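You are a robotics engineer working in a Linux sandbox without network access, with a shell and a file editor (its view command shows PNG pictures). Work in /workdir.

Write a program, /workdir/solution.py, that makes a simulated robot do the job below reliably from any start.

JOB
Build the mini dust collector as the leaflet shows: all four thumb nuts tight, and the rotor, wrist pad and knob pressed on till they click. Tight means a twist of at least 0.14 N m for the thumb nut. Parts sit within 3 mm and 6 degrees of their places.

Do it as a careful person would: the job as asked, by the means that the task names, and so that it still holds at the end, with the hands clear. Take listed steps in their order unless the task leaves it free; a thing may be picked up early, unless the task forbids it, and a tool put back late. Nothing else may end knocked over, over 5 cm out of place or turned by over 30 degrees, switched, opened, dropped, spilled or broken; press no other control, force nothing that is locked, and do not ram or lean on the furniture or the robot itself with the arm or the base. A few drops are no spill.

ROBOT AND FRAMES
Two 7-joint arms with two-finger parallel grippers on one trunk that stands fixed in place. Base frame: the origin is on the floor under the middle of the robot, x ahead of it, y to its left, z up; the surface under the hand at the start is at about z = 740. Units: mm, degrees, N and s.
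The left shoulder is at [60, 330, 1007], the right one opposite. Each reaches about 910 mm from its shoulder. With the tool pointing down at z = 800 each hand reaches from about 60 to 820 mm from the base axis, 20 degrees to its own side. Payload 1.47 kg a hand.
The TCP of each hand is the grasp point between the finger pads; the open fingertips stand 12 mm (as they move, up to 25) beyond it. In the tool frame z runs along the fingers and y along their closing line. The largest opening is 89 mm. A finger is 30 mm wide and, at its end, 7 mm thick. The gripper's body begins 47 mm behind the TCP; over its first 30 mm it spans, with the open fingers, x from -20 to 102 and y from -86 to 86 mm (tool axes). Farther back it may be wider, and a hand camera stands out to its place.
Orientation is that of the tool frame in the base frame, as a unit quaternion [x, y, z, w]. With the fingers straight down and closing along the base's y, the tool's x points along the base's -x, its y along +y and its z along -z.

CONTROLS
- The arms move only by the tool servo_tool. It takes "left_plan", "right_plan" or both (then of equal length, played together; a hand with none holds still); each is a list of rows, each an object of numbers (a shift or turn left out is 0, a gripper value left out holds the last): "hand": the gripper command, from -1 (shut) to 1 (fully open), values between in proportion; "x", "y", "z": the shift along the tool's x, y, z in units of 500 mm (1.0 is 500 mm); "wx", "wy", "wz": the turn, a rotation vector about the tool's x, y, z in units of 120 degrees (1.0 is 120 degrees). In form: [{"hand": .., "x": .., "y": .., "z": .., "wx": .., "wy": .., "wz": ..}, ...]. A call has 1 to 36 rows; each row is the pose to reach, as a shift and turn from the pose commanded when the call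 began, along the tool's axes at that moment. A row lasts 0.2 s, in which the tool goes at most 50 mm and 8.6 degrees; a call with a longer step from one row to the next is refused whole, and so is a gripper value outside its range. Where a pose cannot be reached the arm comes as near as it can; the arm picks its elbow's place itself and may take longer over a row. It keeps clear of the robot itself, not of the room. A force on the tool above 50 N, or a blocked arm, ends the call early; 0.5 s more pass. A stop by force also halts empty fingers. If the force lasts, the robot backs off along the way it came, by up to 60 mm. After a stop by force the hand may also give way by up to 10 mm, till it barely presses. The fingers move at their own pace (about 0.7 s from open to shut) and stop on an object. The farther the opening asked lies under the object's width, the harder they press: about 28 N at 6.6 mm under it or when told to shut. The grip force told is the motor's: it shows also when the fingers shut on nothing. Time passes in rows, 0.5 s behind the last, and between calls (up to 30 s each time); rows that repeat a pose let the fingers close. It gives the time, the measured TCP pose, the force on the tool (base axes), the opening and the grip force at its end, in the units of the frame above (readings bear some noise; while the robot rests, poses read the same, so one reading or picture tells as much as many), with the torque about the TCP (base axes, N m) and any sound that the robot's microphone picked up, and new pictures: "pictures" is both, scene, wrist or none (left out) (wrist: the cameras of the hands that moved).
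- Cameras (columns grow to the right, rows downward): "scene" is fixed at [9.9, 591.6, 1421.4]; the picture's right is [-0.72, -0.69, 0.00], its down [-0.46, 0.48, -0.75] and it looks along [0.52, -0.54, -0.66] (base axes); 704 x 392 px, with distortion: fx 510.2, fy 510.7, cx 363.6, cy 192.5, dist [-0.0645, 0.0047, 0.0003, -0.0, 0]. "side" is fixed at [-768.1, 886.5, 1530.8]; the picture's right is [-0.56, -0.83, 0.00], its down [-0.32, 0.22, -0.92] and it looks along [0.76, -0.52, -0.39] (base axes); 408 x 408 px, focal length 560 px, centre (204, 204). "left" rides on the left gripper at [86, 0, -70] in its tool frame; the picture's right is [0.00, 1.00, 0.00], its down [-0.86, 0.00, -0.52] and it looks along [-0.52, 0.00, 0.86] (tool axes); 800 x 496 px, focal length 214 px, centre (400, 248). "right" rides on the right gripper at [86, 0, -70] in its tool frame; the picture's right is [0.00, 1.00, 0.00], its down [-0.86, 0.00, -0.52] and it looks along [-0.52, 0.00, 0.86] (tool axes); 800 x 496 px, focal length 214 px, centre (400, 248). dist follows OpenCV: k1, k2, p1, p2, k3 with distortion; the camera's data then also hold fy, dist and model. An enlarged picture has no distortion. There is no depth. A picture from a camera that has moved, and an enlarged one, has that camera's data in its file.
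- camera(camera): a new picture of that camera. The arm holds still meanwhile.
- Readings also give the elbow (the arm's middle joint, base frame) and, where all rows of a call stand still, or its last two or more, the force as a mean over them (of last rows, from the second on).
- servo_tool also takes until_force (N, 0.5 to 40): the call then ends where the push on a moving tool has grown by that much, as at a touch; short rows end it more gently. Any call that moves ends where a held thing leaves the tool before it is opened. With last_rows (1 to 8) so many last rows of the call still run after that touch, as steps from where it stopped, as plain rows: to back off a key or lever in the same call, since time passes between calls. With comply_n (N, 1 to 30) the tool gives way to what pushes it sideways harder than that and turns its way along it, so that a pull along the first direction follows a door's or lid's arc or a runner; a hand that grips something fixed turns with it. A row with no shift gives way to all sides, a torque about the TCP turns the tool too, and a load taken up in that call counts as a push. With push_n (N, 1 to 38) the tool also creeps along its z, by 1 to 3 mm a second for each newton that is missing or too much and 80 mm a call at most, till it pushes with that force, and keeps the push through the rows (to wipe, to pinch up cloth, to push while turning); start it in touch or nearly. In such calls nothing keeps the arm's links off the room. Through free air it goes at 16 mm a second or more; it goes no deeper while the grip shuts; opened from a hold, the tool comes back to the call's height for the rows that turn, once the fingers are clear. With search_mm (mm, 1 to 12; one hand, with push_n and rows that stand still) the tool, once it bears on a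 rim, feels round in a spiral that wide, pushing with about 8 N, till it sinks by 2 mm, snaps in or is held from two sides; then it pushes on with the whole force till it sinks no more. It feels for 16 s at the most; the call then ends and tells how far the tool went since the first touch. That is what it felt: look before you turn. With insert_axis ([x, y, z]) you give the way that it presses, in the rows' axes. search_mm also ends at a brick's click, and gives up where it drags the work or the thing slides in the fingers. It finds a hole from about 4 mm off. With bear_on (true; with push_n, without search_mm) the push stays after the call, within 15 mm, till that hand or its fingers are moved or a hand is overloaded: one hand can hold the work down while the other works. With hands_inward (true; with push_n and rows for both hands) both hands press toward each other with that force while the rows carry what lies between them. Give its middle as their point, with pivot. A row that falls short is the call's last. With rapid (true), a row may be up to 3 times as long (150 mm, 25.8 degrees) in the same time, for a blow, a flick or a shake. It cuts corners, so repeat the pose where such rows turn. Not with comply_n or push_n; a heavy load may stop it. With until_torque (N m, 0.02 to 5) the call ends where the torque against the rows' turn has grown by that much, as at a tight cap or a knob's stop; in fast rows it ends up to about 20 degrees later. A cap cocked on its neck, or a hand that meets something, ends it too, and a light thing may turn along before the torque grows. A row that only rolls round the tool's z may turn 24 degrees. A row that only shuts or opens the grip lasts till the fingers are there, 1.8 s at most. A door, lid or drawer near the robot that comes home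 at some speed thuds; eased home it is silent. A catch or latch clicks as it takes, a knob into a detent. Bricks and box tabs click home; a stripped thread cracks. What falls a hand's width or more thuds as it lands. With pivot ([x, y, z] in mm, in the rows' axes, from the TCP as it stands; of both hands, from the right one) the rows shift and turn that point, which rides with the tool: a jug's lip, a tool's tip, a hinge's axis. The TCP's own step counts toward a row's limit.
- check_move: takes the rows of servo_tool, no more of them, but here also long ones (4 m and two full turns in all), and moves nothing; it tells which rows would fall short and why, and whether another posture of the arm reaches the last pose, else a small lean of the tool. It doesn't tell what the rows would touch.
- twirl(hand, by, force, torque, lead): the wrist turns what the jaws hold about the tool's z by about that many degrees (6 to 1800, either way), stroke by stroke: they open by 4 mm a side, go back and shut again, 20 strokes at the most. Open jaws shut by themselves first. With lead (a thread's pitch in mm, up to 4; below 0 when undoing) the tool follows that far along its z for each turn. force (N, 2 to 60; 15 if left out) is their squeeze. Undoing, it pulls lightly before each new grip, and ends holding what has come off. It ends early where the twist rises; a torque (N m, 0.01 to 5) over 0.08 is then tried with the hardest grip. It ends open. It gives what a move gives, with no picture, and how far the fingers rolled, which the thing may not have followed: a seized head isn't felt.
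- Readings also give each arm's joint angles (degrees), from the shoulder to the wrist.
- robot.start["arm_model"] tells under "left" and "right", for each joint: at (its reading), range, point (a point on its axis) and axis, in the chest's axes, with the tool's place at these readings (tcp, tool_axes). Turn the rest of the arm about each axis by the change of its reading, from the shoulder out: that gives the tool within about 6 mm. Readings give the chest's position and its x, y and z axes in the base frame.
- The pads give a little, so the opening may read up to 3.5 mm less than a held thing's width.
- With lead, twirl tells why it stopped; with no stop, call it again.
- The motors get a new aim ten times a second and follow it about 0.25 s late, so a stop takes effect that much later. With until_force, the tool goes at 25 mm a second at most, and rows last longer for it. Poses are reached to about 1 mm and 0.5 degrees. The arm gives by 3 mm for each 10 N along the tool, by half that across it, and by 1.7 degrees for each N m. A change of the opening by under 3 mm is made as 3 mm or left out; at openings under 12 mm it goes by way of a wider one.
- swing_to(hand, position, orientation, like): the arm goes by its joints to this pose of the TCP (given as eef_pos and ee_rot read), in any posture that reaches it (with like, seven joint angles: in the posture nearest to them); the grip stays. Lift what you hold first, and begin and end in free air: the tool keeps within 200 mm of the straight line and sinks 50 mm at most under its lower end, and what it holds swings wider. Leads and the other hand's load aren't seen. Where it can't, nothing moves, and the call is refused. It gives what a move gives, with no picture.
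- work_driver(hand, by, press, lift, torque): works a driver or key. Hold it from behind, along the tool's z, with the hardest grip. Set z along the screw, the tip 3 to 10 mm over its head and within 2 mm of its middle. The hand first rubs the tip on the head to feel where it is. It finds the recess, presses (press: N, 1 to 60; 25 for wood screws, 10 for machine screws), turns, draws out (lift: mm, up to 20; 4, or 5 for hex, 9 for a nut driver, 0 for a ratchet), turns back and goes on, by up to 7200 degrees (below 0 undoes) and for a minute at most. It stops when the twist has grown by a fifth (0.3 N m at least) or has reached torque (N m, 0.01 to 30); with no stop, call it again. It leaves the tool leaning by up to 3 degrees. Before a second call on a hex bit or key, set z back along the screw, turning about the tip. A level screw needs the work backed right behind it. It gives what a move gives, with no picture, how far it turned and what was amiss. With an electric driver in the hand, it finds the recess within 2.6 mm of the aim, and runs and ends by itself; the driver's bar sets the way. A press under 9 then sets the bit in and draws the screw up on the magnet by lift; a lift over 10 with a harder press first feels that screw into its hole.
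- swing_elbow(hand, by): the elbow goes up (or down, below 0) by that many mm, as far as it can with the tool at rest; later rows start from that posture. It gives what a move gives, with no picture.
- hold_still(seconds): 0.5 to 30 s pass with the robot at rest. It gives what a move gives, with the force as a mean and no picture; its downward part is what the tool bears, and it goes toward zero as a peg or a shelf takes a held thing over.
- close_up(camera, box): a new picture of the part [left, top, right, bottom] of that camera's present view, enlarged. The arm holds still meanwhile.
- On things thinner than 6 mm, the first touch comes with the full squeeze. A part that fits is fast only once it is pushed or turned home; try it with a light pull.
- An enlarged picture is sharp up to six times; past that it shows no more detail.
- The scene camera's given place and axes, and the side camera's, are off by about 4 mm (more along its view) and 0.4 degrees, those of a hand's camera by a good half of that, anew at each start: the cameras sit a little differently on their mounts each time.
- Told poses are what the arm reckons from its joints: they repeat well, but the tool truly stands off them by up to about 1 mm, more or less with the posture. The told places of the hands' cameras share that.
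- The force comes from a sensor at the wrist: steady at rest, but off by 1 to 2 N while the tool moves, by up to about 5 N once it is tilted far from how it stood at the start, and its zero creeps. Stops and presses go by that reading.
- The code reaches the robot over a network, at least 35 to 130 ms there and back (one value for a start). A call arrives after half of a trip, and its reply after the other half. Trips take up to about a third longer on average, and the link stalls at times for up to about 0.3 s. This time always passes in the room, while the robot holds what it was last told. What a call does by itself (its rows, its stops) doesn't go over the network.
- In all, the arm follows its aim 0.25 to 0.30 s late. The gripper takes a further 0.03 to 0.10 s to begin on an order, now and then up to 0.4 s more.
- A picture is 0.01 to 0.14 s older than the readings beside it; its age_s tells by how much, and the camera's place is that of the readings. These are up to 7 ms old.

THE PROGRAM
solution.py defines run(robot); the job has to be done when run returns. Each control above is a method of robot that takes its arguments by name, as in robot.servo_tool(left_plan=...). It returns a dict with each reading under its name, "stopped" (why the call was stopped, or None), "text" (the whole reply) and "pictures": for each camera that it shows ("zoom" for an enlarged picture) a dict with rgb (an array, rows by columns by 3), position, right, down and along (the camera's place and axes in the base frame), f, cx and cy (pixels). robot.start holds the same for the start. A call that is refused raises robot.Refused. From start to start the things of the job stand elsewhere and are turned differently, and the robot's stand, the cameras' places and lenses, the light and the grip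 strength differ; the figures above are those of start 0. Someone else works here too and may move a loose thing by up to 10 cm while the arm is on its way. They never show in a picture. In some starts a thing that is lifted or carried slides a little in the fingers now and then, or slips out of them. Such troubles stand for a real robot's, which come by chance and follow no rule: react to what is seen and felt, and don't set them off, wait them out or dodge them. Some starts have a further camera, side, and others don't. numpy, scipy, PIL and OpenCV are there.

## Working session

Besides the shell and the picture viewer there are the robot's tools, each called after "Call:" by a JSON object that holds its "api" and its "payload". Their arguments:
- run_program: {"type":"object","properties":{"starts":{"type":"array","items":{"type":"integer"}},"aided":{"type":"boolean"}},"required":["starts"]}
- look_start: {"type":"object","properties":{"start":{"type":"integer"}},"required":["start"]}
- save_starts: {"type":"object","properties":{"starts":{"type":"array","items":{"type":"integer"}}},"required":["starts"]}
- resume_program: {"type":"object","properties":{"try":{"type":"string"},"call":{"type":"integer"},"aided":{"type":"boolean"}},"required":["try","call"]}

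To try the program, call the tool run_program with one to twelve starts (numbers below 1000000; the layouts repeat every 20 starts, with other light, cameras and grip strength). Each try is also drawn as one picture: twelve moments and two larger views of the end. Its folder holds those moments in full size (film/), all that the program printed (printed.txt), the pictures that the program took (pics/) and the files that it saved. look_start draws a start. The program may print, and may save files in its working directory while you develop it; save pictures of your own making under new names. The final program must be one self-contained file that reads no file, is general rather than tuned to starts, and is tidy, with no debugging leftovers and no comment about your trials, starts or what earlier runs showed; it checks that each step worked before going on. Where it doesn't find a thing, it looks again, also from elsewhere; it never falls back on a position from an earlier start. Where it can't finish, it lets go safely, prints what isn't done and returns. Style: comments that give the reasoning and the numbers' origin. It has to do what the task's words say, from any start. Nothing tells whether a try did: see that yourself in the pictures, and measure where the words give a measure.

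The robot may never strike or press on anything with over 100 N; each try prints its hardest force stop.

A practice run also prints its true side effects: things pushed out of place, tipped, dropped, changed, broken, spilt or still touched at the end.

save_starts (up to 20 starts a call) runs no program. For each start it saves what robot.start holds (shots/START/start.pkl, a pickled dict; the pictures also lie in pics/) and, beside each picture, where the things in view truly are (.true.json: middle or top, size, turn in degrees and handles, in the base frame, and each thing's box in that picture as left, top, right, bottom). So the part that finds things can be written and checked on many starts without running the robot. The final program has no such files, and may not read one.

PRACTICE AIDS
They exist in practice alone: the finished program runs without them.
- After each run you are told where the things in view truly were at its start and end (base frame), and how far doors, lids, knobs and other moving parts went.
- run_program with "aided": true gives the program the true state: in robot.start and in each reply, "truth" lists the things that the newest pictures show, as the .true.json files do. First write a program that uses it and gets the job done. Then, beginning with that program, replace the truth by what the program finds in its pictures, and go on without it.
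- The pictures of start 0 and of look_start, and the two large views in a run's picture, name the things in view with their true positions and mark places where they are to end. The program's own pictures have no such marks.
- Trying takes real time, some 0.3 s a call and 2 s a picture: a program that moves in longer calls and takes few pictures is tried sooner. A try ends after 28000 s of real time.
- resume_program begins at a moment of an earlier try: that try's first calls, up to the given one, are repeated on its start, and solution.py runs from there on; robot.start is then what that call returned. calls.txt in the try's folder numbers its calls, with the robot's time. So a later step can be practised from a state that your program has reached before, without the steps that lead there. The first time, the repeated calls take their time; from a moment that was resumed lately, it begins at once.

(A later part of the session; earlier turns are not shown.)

View /workdir/pics/m0.png

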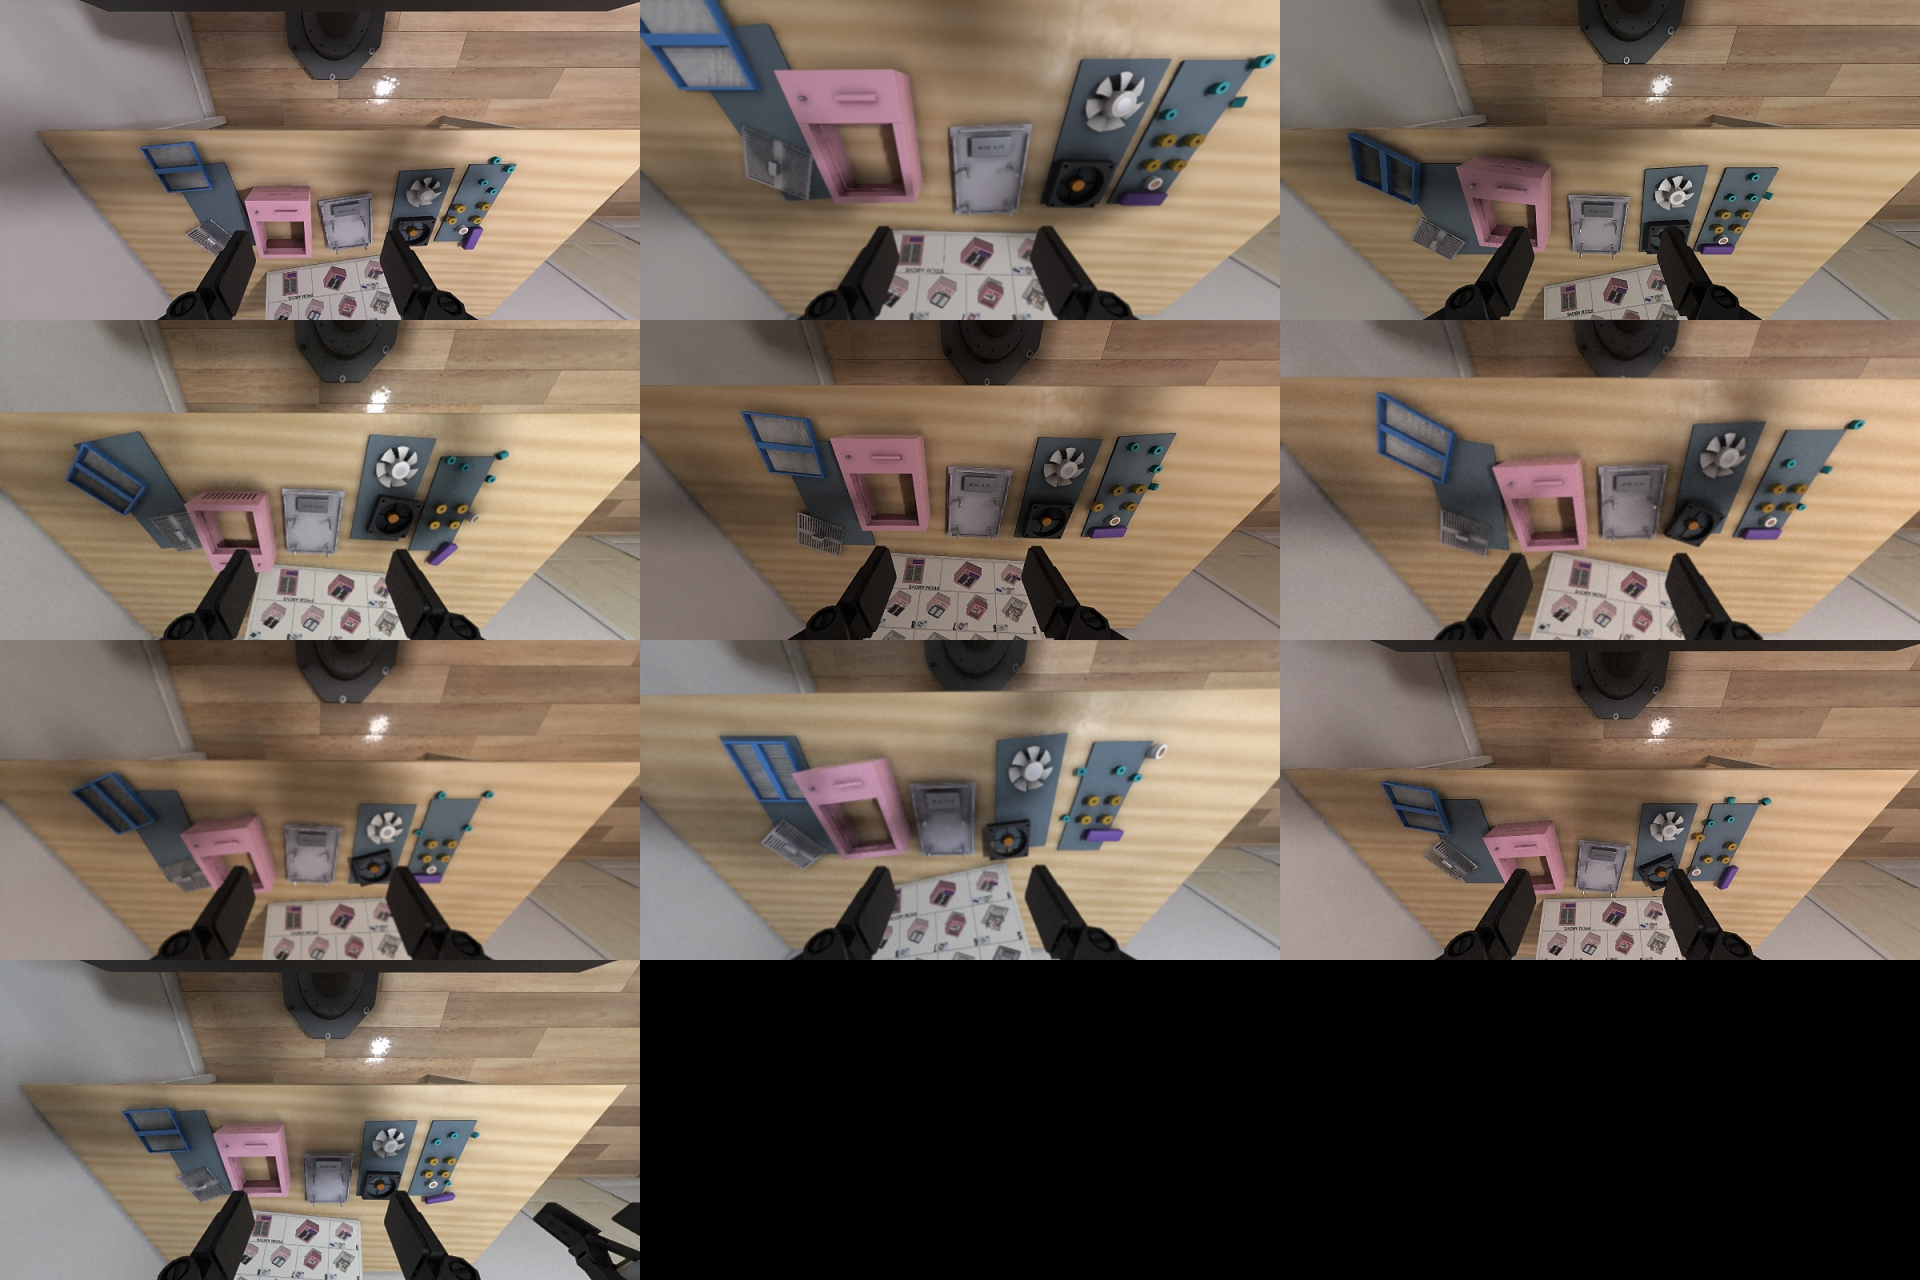

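```bash
cd /workdir; mkdir -p src; cat > src/ex_lib.py <<'E'
import numpy as np, cv2, pickle, time
from scipy.spatial.transform import Rotation as Rot
def pose(r,h): return np.array(r[h+'_eef_pos'],float), Rot.from_quat(r[h+'_ee_rot']).as_matrix()
def down(yaw=0,pitch=0):
    return Rot.from_euler('z',yaw,degrees=True).as_matrix()@np.diag([-1.,1,-1])@Rot.from_euler('y',pitch,degrees=True).as_matrix()
class B:
    def __init__(s,robot):
        s.r=robot; s.last=robot.start; s.cmd={h:pose(s.last,h) for h in('left','right')}; s.n=0
    def move(s,h,p,R=None,hand=None,step=40,**kw):
        p0,R0=s.cmd[h]; R=R0 if R is None else R
        p=np.array(p,float)
        d=R0.T@(p-p0); w=Rot.from_matrix(R0.T@R).as_rotvec(degrees=True)
        n=int(max(1,np.ceil(np.linalg.norm(d)/step),np.ceil(np.linalg.norm(w)/8)))
        rows=[]
        for i in range(1,n+1):
            a=d*i/n/500;b=w*i/n/120
            row=dict(x=a[0],y=a[1],z=a[2],wx=b[0],wy=b[1],wz=b[2]); row={k:float(v) for k,v in row.items()}
            if hand is not None: row['hand']=hand
            rows.append(row)
        s.last=s.r.servo_tool(**{h+'_plan':rows},**kw); s.cmd[h]=(p,R)
        q,Q=pose(s.last,h)
        print(h,'to',p.round(1),'err',(q-p).round(2),Rot.from_matrix(Q@R.T).as_rotvec(degrees=True).round(2),s.last['stopped'],s.last['time_s'],s.last[h+'_joint angles'],'F',s.last[h+'_contact_force'],'gap',s.last[h+'_finger_gap'],s.last[h+'_grip_force'])
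        if s.last['stopped']: s.cmd[h]=(q,Q)
        return s.last
    def zoom(s,cam,P,rad,name):
        pic=s.r.camera(camera=cam)['pictures'][cam]
        d=np.array(P)-pic['position']; z=d@pic['along']
        u=pic['cx']+pic['f']*(d@pic['right'])/z; v=pic['cy']+pic['f']*(d@pic['down'])/z
        r=rad*pic['f']/z
        H,W=pic['rgb'].shape[:2]
        box=[int(max(0,u-r)),int(max(0,v-r)),int(min(W,u+r)),int(min(H,v+r))]
        o=s.r.close_up(camera=cam,box=box); z=o['pictures']['zoom']
        print(name,box,{k:(v if k!='rgb' else v.shape) for k,v in z.items()})
        return z
E
cat > src/ex1.py <<'E'
def run(robot):
    b=B(robot)
    print(robot.start.keys())
    print(robot.start['truth'])
    b.move('left',[350,450,1050])
    b.move('right',[560,0,960],down(0,-35))
    o=robot.camera(camera='right'); print(o['text']); print(o.keys())
    o=robot.close_up(camera='right',box=[250,120,550,340]); print(o['text'])
    b.move('right',[660,0,900],down(0,-50))
    o=robot.camera(camera='right')
    b.move('right',[400,-300,1000],down(0,0))
    robot.camera(camera='scene')
    robot.close_up(camera='scene',box=[200,0,380,140])
E
cat src/ex_lib.py src/ex1.py > solution.py
```

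```text
(no output)
```

Call:
{"api": "run_program", "payload": {"starts": [0], "aided": true}}

```text
start 0: the program ran to its end; ended at 8 s after 9 calls; force stops 0; side effects: none; picture: runs/003_start0/film.png
truly, at the start (base frame, mm): collector base middle [613.0, 6.0, 767.0], turned -80.0 degrees; rubber damper middle [444.0, 369.0, 752.0], turned 126.0 degrees; rubber damper middle [478.0, 325.0, 752.0], turned 125.0 degrees; rubber damper middle [502.0, 359.0, 752.0], turned -90.0 degrees; rubber damper middle [425.0, 333.0, 746.0], turned 169.0 degrees; fan frame middle [635.0, 195.0, 756.0], turned -87.0 degrees; collector cover middle [585.0, -168.0, 780.0], turned -90.0 degrees; pleated filter middle [441.0, -397.0, 752.0], turned 5.0 degrees; grille middle [667.0, -397.0, 754.0], turned 122.0 degrees; thumb nut middle [546.0, 359.0, 754.0], turned -90.0 degrees; thumb nut middle [552.0, 297.0, 754.0], turned 31.0 degrees; thumb nut middle [590.0, 359.0, 754.0], turned -90.0 degrees; thumb nut middle [592.0, 290.0, 754.0], turned -90.0 degrees; fan rotor middle [506.0, 187.0, 760.0], turned -87.0 degrees; wrist pad middle [662.0, 380.0, 754.0], turned -174.0 degrees; speed knob middle [627.0, 335.0, 754.0], turned -90.0 degrees
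truly, at the end (base frame, mm): collector base middle [613.0, 6.0, 767.0], turned -80.0 degrees; rubber damper middle [444.0, 369.0, 752.0], turned 126.0 degrees; rubber damper middle [478.0, 325.0, 752.0], turned 125.0 degrees; rubber damper middle [502.0, 359.0, 752.0], turned -90.0 degrees; rubber damper middle [425.0, 333.0, 746.0], turned 169.0 degrees; fan frame middle [635.0, 195.0, 756.0], turned -87.0 degrees; collector cover middle [585.0, -168.0, 780.0], turned -90.0 degrees; pleated filter middle [441.0, -397.0, 752.0], turned 5.0 degrees; grille middle [667.0, -397.0, 754.0], turned 122.0 degrees; thumb nut middle [546.0, 359.0, 754.0], turned -90.0 degrees; thumb nut middle [552.0, 297.0, 754.0], turned 31.0 degrees; thumb nut middle [590.0, 359.0, 754.0], turned -90.0 degrees; thumb nut middle [592.0, 290.0, 754.0], turned -90.0 degrees; fan rotor middle [506.0, 187.0, 760.0], turned -87.0 degrees; wrist pad middle [662.0, 380.0, 754.0], turned -174.0 degrees; speed knob middle [627.0, 335.0, 754.0], turned -90.0 degrees
2.0], 'size': [16.0, 16.0, 12.0], 'yaw': -90.0, 'tilt': 0, 'foot_top_z': [746.0, 758.0]}, {'name': 'rubber damper', 'centre': [425.0, 333.0, 746.0], 'size': [16.0, 16.0, 12.0], 'yaw': 169.0, 'tilt': 0, 'foot_top_z': [740.0, 752.0]}, {'name': 'fan frame', 'centre': [635.0, 195.0, 756.0], 'size': [98.0, 98.0, 20.0], 'yaw': -87.0, 'tilt': 0, 'foot_top_z': [746.0, 766.0]}, {'name': 'collector cover', 'centre': [585.0, -168.0, 780.0], 'size': [140.0, 185.0, 80.0], 'yaw': -90.0, 'tilt': 0, 'foot_top_z': [740.0, 820.0]}, {'name': 'pleated filter', 'centre': [441.0, -397.0, 752.0], 'size': [112.0, 112.0, 13.0], 'yaw': 5.0, 'tilt': 0, 'foot_top_z': [746.0, 759.0]}, {'name': 'grille', 'centre': [667.0, -397.0, 754.0], 'size': [112.0, 112.0, 16.0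], 'yaw': 122.0, 'tilt': 0, 'foot_top_z': [746.0, 762.0]}, {'name': 'thumb nut', 'centre': [546.0, 359.0, 754.0], 'size': [22.0, 22.0, 16.0], 'yaw': -90.0, 'tilt': 0, 'foot_top_z': [746.0, 762.0]}, {'name': 'thumb nut', 'centre': [552.0, 297.0, 754.0], 'size': [22.0, 22.0, 16.0], 'yaw': 31.0, 'tilt': 0, 'foot_top_z': [746.0, 762.0]}, {'name': 'thumb nut', 'centre': [590.0, 359.0, 754.0], 'size': [22.0, 22.0, 16.0], 'yaw': -90.0, 'tilt': 0, 'foot_top_z': [746.0, 762.0]}, {'name': 'thumb nut', 'centre': [592.0, 290.0, 754.0], 'size': [22.0, 22.0, 16.0], 'yaw': -90.0, 'tilt': 0, 'foot_top_z': [746.0, 762.0]}, {'name': 'fan rotor', 'centre': [506.0, 187.0, 760.0], 'size': [80.0, 79.0, 28.0], 'yaw': -87.0, 'tilt': 0, 'foot_top_z': [746.0, 774.0]}, {'name': 'wrist pad', 'centre': [662.0, 380.0, 754.0], 'size': [84.0, 30.0, 17.0], 'yaw': -174.0, 'tilt': 0, 'foot_top_z': [746.0, 763.0]}, {'name': 'speed knob', 'centre': [627.0, 335.0, 754.0], 'size': [24.0, 24.0, 16.0], 'yaw': -90.0, 'tilt': 0, 'foot_top_z': [746.0, 762.0]}]
left to [ 350.  450. 1050.] err [-0.9  0.4 -0.6] [0. 0. 0.] None 1.4 [-52.4, -36.0, 22.1, 132.7, 13.0, 81.3, 143.8] F [0.3, -0.1, 0.1] gap 88.8 0.0
right to [560.   0. 960.] err [0.2 0.3 0. ] [0.   0.09 0.  ] None 3.3 [41.6, 10.0, -4.3, 116.3, -40.4, 31.3, -111.5] F [-0.2, 0.4, 0.0] gap 88.8 0.0
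taken
dict_keys(['stopped', 'text', 'taken', 'truth', 'pictures'])
2.25 times; it has an f, cx and cy of its own
right to [660.   0. 900.] err [ 0.2  0.2 -0.6] [-0.1  -0.05  0.21] None 4.8 [47.6, 29.7, -20.0, 103.6, -73.8, 16.2, -79.4] F [0.1, -0.1, -0.1] gap 88.8 0.0
right to [ 400. -300. 1000.] err [ 0.  -0.1 -0.5] [0.46 0.   0.  ] None 7.8 [27.6, -28.1, -19.3, 136.5, -9.1, 70.3, -166.5] F [0.1, 0.3, -0.1] gap 88.8 0.1
```

```bash
cd /workdir; ls -R runs/003_start0; cat runs/003_start0/calls.txt | cut -c1-200; cat runs/003_start0/pics/*zoom*.json
```

```text
runs/003_start0:
calls.txt
film
film.png
pics
printed.txt
solution.py

runs/003_start0/film:
00_0s.png
01_0s.png
02_8s.png
03_8s.png
04_8s.png
05_8s.png
06_8s.png
07_8s.png
08_8s.png
09_8s.png
10_8s.png
11_8s.png

runs/003_start0/pics:
000_left.json
000_left.png
000_right.json
000_right.png
000_scene.json
000_scene.png
000_side.json
000_side.png
003_right.json
003_right.png
004_zoom.json
004_zoom.png
006_right.json
006_right.png
009_scene.json
009_scene.png
010_zoom.json
010_zoom.png
1 1.4 s servo_tool
2 3.3 s servo_tool
3 3.4 s camera
4 3.4 s close_up
5 4.8 s servo_tool
6 4.8 s camera
7 7.8 s servo_tool
8 7.8 s camera
9 7.8 s close_up
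{"position": [449.9, 0.2, 969.3], "right": [-0.001, 1.0, 0.0011], "down": [0.4045, -0.0006, 0.9146], "along": [0.9146, 0.0013, -0.4045], "f": 481.7, "cx": 400.0, "cy": 288.6, "age_s": 0.04}{"position": [9.9, 591.6, 1421.4], "right": [-0.7227, -0.6912, 0.0], "down": [-0.4554, 0.4761, -0.7523], "along": [0.52, -0.5437, -0.6588], "f": 1392.2, "cx": 556.2, "cy": 533.5, "age_s": 0.041}
```

View /workdir/runs/003_start0/film.png

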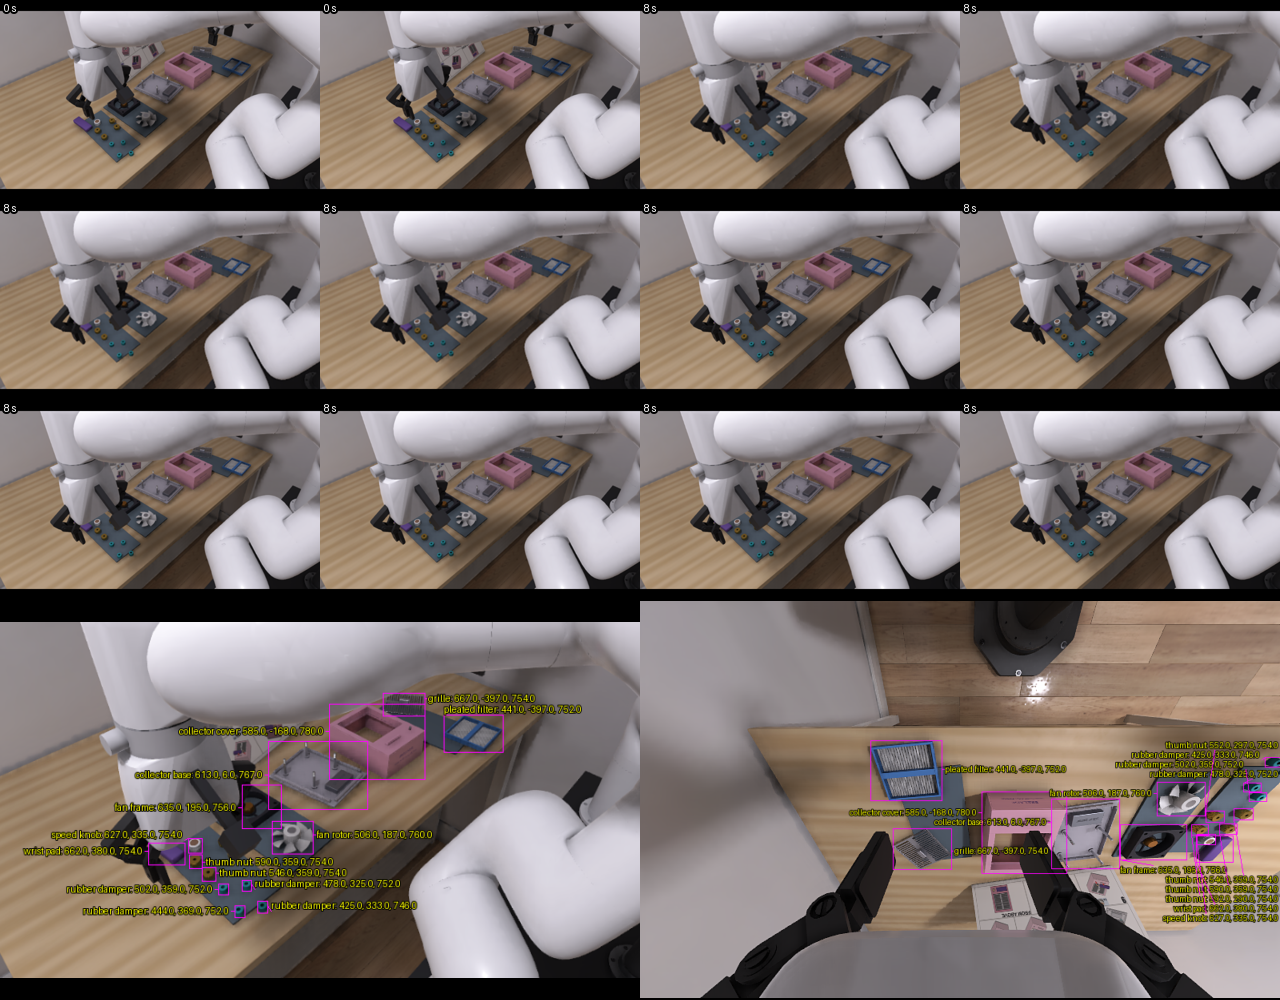

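```bash
cd /workdir; python3 -c "
import cv2,numpy as np
a=[cv2.imread('runs/003_start0/pics/'+n)[::-1,::-1] for n in('004_zoom.png','006_right.png')]
cv2.imwrite('pics/a.png',cv2.resize(np.vstack(a),None,fx=1.5,fy=1.5,interpolation=cv2.INTER_CUBIC))"
```

```text
(no output)
```

View /workdir/pics/a.png

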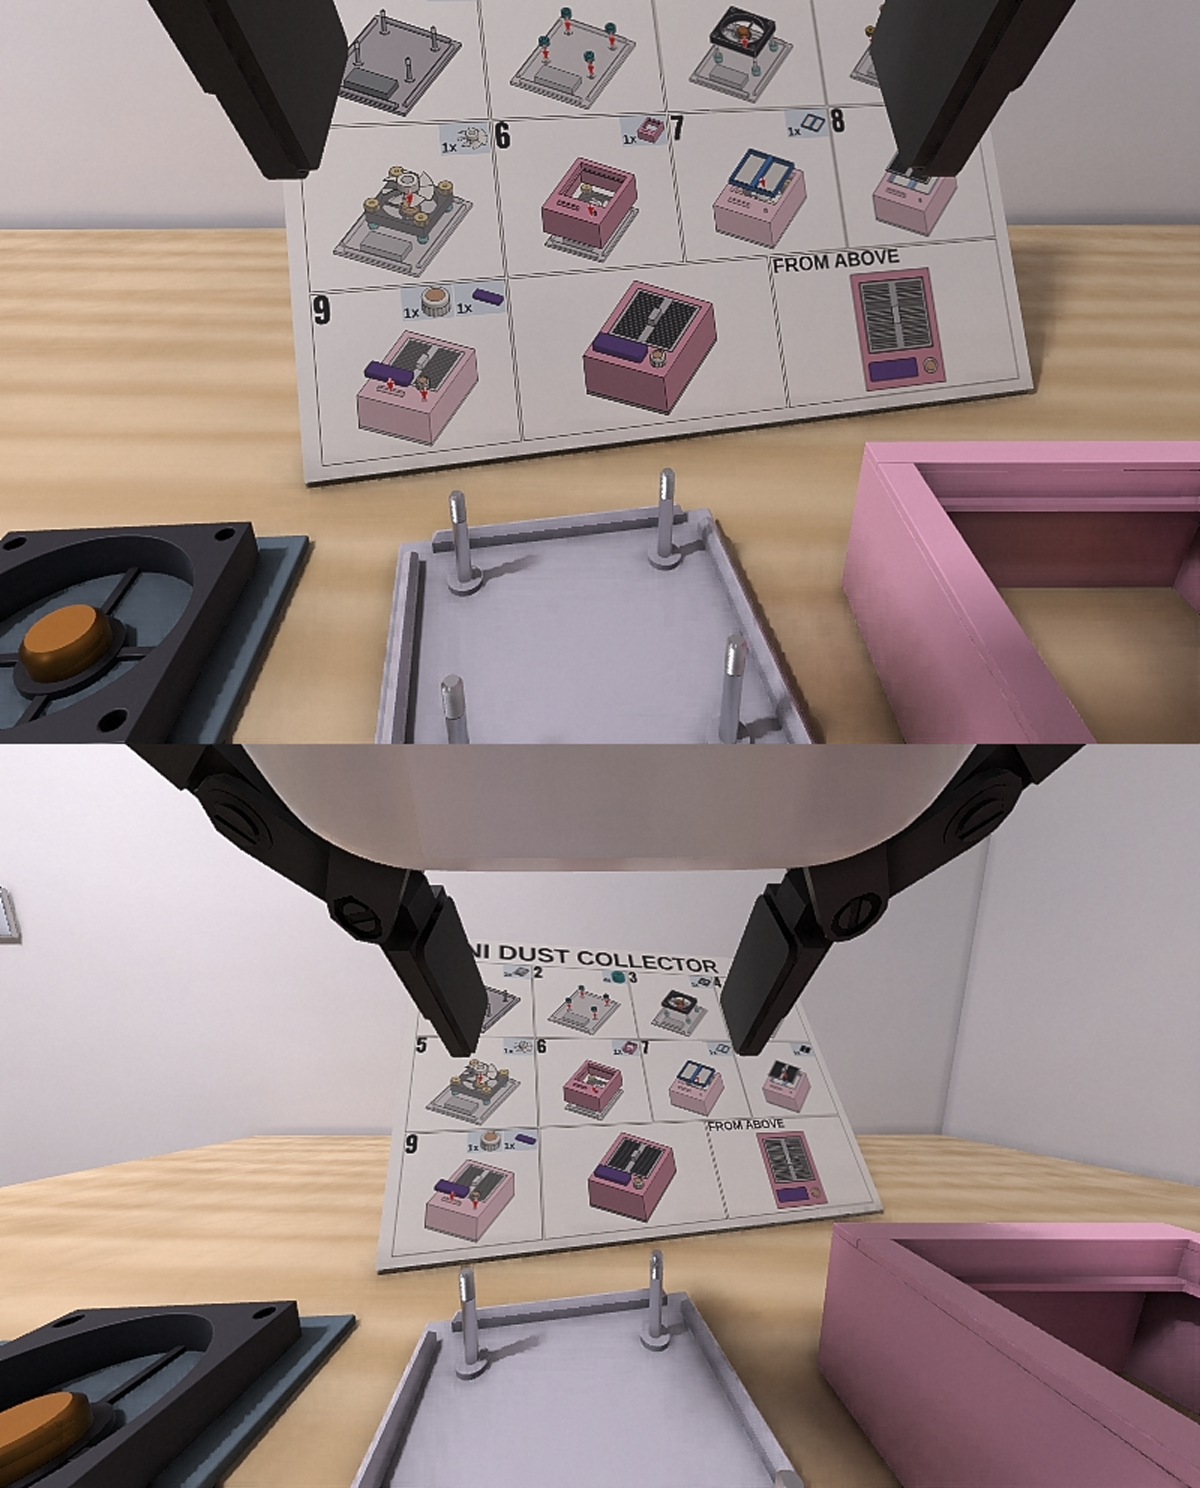

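```bash
cd /workdir; cat > src/ex1.py <<'E'
def run(robot):
    b=B(robot)
    T={}
    for t in robot.start['truth']: T.setdefault(t['name'],[]).append(np.array(t['centre']))
    b.move('left',[350,450,1050])
    b.move('right',[560,0,960],down(0,-35))
    b.move('right',[720,0,940],down(0,-62))
    o=robot.camera(camera='right')
    for j in range(2):
      for i in range(3):
        robot.close_up(camera='right',box=[200+i*125,110+j*100,200+i*125+160,110+j*100+110])
    b.move('right',[600,0,900],down(0,0))
    robot.camera(camera='right')
    b.zoom('right',T['collector base'][0],110,'base')
    b.move('right',[600,-168,920],down(0,0))
    b.zoom('right',T['collector cover'][0],130,'cover')
    b.move('right',[520,-168,860],down(0,-30))
    b.zoom('right',T['collector cover'][0]+[-60,0,30],70,'cover')
    b.move('right',[660,-397,850],down(0,0))
    b.zoom('right',T['grille'][0],90,'grille')
    b.move('right',[440,-397,850],down(0,0))
    b.zoom('right',T['pleated filter'][0],90,'filter')
    b.move('left',[640,195,850],down(0,0))
    b.zoom('left',T['fan frame'][0],70,'frame')
    b.move('left',[506,187,850],down(0,0))
    b.zoom('left',T['fan rotor'][0],50,'rotor')
    b.move('left',[480,340,820],down(0,0))
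    b.zoom('left',[520,340,754],50,'dampers')
    b.move('left',[620,340,820],down(0,0))
    b.zoom('left',[630,350,754],50,'knob')
E
cat src/ex_lib.py src/ex1.py > solution.py
cat > tools/mont.py <<'E'
import sys,cv2,numpy as np
# mont.py out cols cellw cellh [-r] files...
out,cols,w,h=sys.argv[1],int(sys.argv[2]),int(sys.argv[3]),int(sys.argv[4]); fs=sys.argv[5:]
rot=False
if fs[0]=='-r': rot=True; fs=fs[1:]
cells=[]
for f in fs:
    im=cv2.imread(f)
    if rot: im=im[::-1,::-1]
    s=min(w/im.shape[1],h/im.shape[0]); im=cv2.resize(im,None,fx=s,fy=s,interpolation=cv2.INTER_AREA if s<1 else cv2.INTER_CUBIC)
    c=np.zeros((h,w,3),np.uint8); c[:im.shape[0],:im.shape[1]]=im[:h,:w]
    cv2.putText(c,f.split('/')[-1][:-4],(3,14),0,0.5,(0,255,255),1); cells.append(c)
while len(cells)%cols: cells.append(cells[0]*0)
cv2.imwrite(out,np.vstack([np.hstack(cells[i:i+cols]) for i in range(0,len(cells),cols)]))
E
```

```text
(no output)
```

Call:
{"api": "run_program", "payload": {"starts": [0], "aided": true}}

```text
start 0: the program ran to its end; ended at 24 s after 38 calls; force stops 0; side effects: none; picture: runs/004_start0/film.png
truly, at the start (base frame, mm): collector base middle [613.0, 6.0, 767.0], turned -80.0 degrees; rubber damper middle [444.0, 369.0, 752.0], turned 126.0 degrees; rubber damper middle [478.0, 325.0, 752.0], turned 125.0 degrees; rubber damper middle [502.0, 359.0, 752.0], turned -90.0 degrees; rubber damper middle [425.0, 333.0, 746.0], turned 169.0 degrees; fan frame middle [635.0, 195.0, 756.0], turned -87.0 degrees; collector cover middle [585.0, -168.0, 780.0], turned -90.0 degrees; pleated filter middle [441.0, -397.0, 752.0], turned 5.0 degrees; grille middle [667.0, -397.0, 754.0], turned 122.0 degrees; thumb nut middle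 [546.0, 359.0, 754.0], turned -90.0 degrees; thumb nut middle [552.0, 297.0, 754.0], turned 31.0 degrees; thumb nut middle [590.0, 359.0, 754.0], turned -90.0 degrees; thumb nut middle [592.0, 290.0, 754.0], turned -90.0 degrees; fan rotor middle [506.0, 187.0, 760.0], turned -87.0 degrees; wrist pad middle [662.0, 380.0, 754.0], turned -174.0 degrees; speed knob middle [627.0, 335.0, 754.0], turned -90.0 degrees
truly, at the end (base frame, mm): collector base middle [613.0, 6.0, 767.0], turned -80.0 degrees; rubber damper middle [444.0, 369.0, 752.0], turned 126.0 degrees; rubber damper middle [478.0, 325.0, 752.0], turned 125.0 degrees; rubber damper middle [502.0, 359.0, 752.0], turned -90.0 degrees; rubber damper middle [425.0, 333.0, 746.0], turned 169.0 degrees; fan frame middle [635.0, 195.0, 756.0], turned -87.0 degrees; collector cover middle [585.0, -168.0, 780.0], turned -90.0 degrees; pleated filter middle [441.0, -397.0, 752.0], turned 5.0 degrees; grille middle [667.0, -397.0, 754.0], turned 122.0 degrees; thumb nut middle [546.0, 359.0, 754.0], turned -90.0 degrees; thumb nut middle [552.0, 297.0, 754.0], turned 31.0 degrees; thumb nut middle [590.0, 359.0, 754.0], turned -90.0 degrees; thumb nut middle [592.0, 290.0, 754.0], turned -90.0 degrees; fan rotor middle [506.0, 187.0, 760.0], turned -87.0 degrees; wrist pad middle [662.0, 380.0, 754.0], turned -174.0 degrees; speed knob middle [627.0, 335.0, 754.0], turned -90.0 degrees
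575. , -398.4,  920.4]), 'right': array([-0.0019,  1.    ,  0.0043]), 'down': array([ 8.555e-01, -5.000e-04,  5.178e-01]), 'along': array([ 0.5178,  0.0047, -0.8555]), 'f': 524.7, 'cx': 402.5, 'cy': 270.1, 'age_s': 0.029, 'rgb': (496, 800, 3)}
right to [ 440. -397.  850.] err [-1.1 -0.2 -1.4] [ 0.   -0.23  0.23] None 15.4 [-115.5, 18.8, 105.1, 143.3, -26.2, 44.6, -170.5] F [-0.5, -0.1, 0.3] gap 88.8 0.0
filter [298, 132, 502, 336] {'position': array([ 353.6, -397.9,  919.6]), 'right': array([-0.002 ,  1.    ,  0.0025]), 'down': array([8.540e-01, 4.000e-04, 5.204e-01]), 'along': array([ 0.5204,  0.0032, -0.854 ]), 'f': 519.5, 'cx': 400.0, 'cy': 282.0, 'age_s': 0.024, 'rgb': (496, 800, 3)}
left to [640. 195. 850.] err [-0.1 -0.1 -0.9] [0.   0.11 0.  ] None 18.8 [-126.2, -44.5, 126.3, 92.3, 39.1, 63.8, 169.9] F [-0.3, 0.0, 0.1] gap 88.8 0.1
frame [317, 146, 482, 311] {'position': array([554.7, 195.4, 920.1]), 'right': array([-1.e-04,  1.e+00, -1.e-04]), 'down': array([8.561e-01, 2.000e-04, 5.168e-01]), 'along': array([ 5.168e-01, -1.000e-04, -8.561e-01]), 'f': 642.3, 'cx': 401.5, 'cy': 306.6, 'age_s': 0.051, 'rgb': (496, 800, 3)}
left to [506. 187. 850.] err [ 0.   0.3 -0.5] [ 0.   -0.11  0.  ] None 20.4 [-89.5, -37.0, 101.0, 123.9, 44.6, 57.1, 166.1] F [0.2, 0.1, 0.2] gap 88.8 0.0
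rotor [339, 177, 457, 295] {'position': array([420.1, 187.8, 919.7]), 'right': array([1.e-04, 1.e+00, 9.e-04]), 'down': array([ 8.549e-01, -6.000e-04,  5.187e-01]), 'along': array([ 5.187e-01,  7.000e-04, -8.549e-01]), 'f': 898.1, 'cx': 408.4, 'cy': 298.4, 'age_s': 0.039, 'rgb': (496, 800, 3)}
left to [480. 340. 820.] err [-0.3  0.1 -0.5] [-0.11  0.    0.  ] None 21.9 [-101.1, -32.0, 98.7, 135.5, 44.4, 48.7, 146.2] F [-0.1, -0.2, 0.1] gap 88.8 0.0
dampers [340, 232, 458, 350] {'position': array([394.3, 340.7, 890. ]), 'right': array([-1.e-04,  1.e+00, -6.e-04]), 'down': array([8.554e-01, 4.000e-04, 5.179e-01]), 'along': array([ 5.179e-01, -4.000e-04, -8.554e-01]), 'f': 898.1, 'cx': 404.2, 'cy': 67.3, 'age_s': 0.045, 'rgb': (496, 800, 3)}
left to [620. 340. 820.] err [ 0.  -0.2 -0.9] [0.   0.11 0.  ] None 23.6 [-130.9, -47.1, 118.4, 102.6, 47.6, 60.8, 149.4] F [-0.1, -0.1, 0.3] gap 88.8 0.0
knob [348, 198, 477, 327] {'position': array([534.5, 339.9, 889.9]), 'right': array([ 5.e-04,  1.e+00, -0.e+00]), 'down': array([ 8.563e-01, -4.000e-04,  5.164e-01]), 'along': array([ 5.164e-01, -3.000e-04, -8.563e-01]), 'f': 821.6, 'cx': 351.9, 'cy': 192.2, 'age_s': 0.047, 'rgb': (496, 800, 3)}
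```

```bash
cd /workdir; ls runs/004_start0/pics/*zoom.png; python3 tools/mont.py pics/a.png 2 800 496 -r $(ls runs/004_start0/pics/*zoom.png | head -6);  python3 tools/mont.py pics/b.png 3 660 410 -r $(ls runs/004_start0/pics/*zoom.png | tail -9); grep ' to \[' runs/004_start0/printed.txt | cut -c1-170
```

```text
runs/004_start0/pics/006_zoom.png
runs/004_start0/pics/007_zoom.png
runs/004_start0/pics/008_zoom.png
runs/004_start0/pics/009_zoom.png
runs/004_start0/pics/010_zoom.png
runs/004_start0/pics/011_zoom.png
runs/004_start0/pics/015_zoom.png
runs/004_start0/pics/018_zoom.png
runs/004_start0/pics/022_zoom.png
runs/004_start0/pics/025_zoom.png
runs/004_start0/pics/028_zoom.png
runs/004_start0/pics/032_zoom.png
runs/004_start0/pics/035_zoom.png
runs/004_start0/pics/038_zoom.png
runs/004_start0/pics/041_zoom.png
left to [ 350.  450. 1050.] err [-0.5 -0.1 -0.1] [0. 0. 0.] None 1.4 [-52.4, -35.9, 22.2, 132.6, 13.0, 81.4, 143.9] F [0.2, 0.1, -0.1] gap 88.8 0.0
right to [560.   0. 960.] err [ 0.2  0.3 -0.7] [-0.03  0.2   0.11] None 3.3 [41.6, 10.1, -4.3, 116.2, -40.2, 31.4, -111.7] F [0.1, 0.1, 0.1] gap 88.8 0.0
right to [720.   0. 940.] err [0.4 0.8 0. ] [0.04 0.15 0.16] None 5.2 [48.4, 35.7, -25.2, 92.3, -90.0, 16.1, -63.4] F [-0.1, 0.1, 0.0] gap 88.8 0.1
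right to [600.   0. 900.] err [0.5 0.3 0.6] [ 0.11 -0.34  0.34] None 7.8 [19.6, 36.3, 16.6, 78.7, -10.7, 66.3, -142.9] F [-0.1, 0.2, 0.3] gap 88.8 0.1
right to [ 600. -168.  920.] err [-0.5  1.   0.1] [ 0.11 -0.34  0.34] None 9.5 [3.2, 20.6, 15.7, 99.0, -6.2, 60.9, -159.3] F [0.2, 0.1, 0.0] gap 88.8 0.0
right to [ 520. -168.  860.] err [0.5 0.1 0.6] [ 0.14 -0.13 -0.08] None 11.4 [8.2, 2.8, 8.0, 142.3, -55.6, 10.0, -110.9] F [0.2, -0.1, 0.1] gap 88.8 0.1
right to [ 660. -397.  850.] err [0.7 0.7 0.4] [0.34 0.   0.34] None 13.5 [-28.1, 35.6, 27.3, 91.2, -18.0, 57.6, -175.7] F [0.2, 1.1, 0.4] gap 88.8 0.0
right to [ 440. -397.  850.] err [-1.1 -0.2 -1.4] [ 0.   -0.23  0.23] None 15.4 [-115.5, 18.8, 105.1, 143.3, -26.2, 44.6, -170.5] F [-0.5, -0.1, 0.3] gap 88.8 0.0
left to [640. 195. 850.] err [-0.1 -0.1 -0.9] [0.   0.11 0.  ] None 18.8 [-126.2, -44.5, 126.3, 92.3, 39.1, 63.8, 169.9] F [-0.3, 0.0, 0.1] gap 88.8 0.1
left to [506. 187. 850.] err [ 0.   0.3 -0.5] [ 0.   -0.11  0.  ] None 20.4 [-89.5, -37.0, 101.0, 123.9, 44.6, 57.1, 166.1] F [0.2, 0.1, 0.2] gap 88.8 0.0
left to [480. 340. 820.] err [-0.3  0.1 -0.5] [-0.11  0.    0.  ] None 21.9 [-101.1, -32.0, 98.7, 135.5, 44.4, 48.7, 146.2] F [-0.1, -0.2, 0.1] gap 88.8 0.0
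left to [620. 340. 820.] err [ 0.  -0.2 -0.9] [0.   0.11 0.  ] None 23.6 [-130.9, -47.1, 118.4, 102.6, 47.6, 60.8, 149.4] F [-0.1, -0.1, 0.3] gap 88.8 0.0
```

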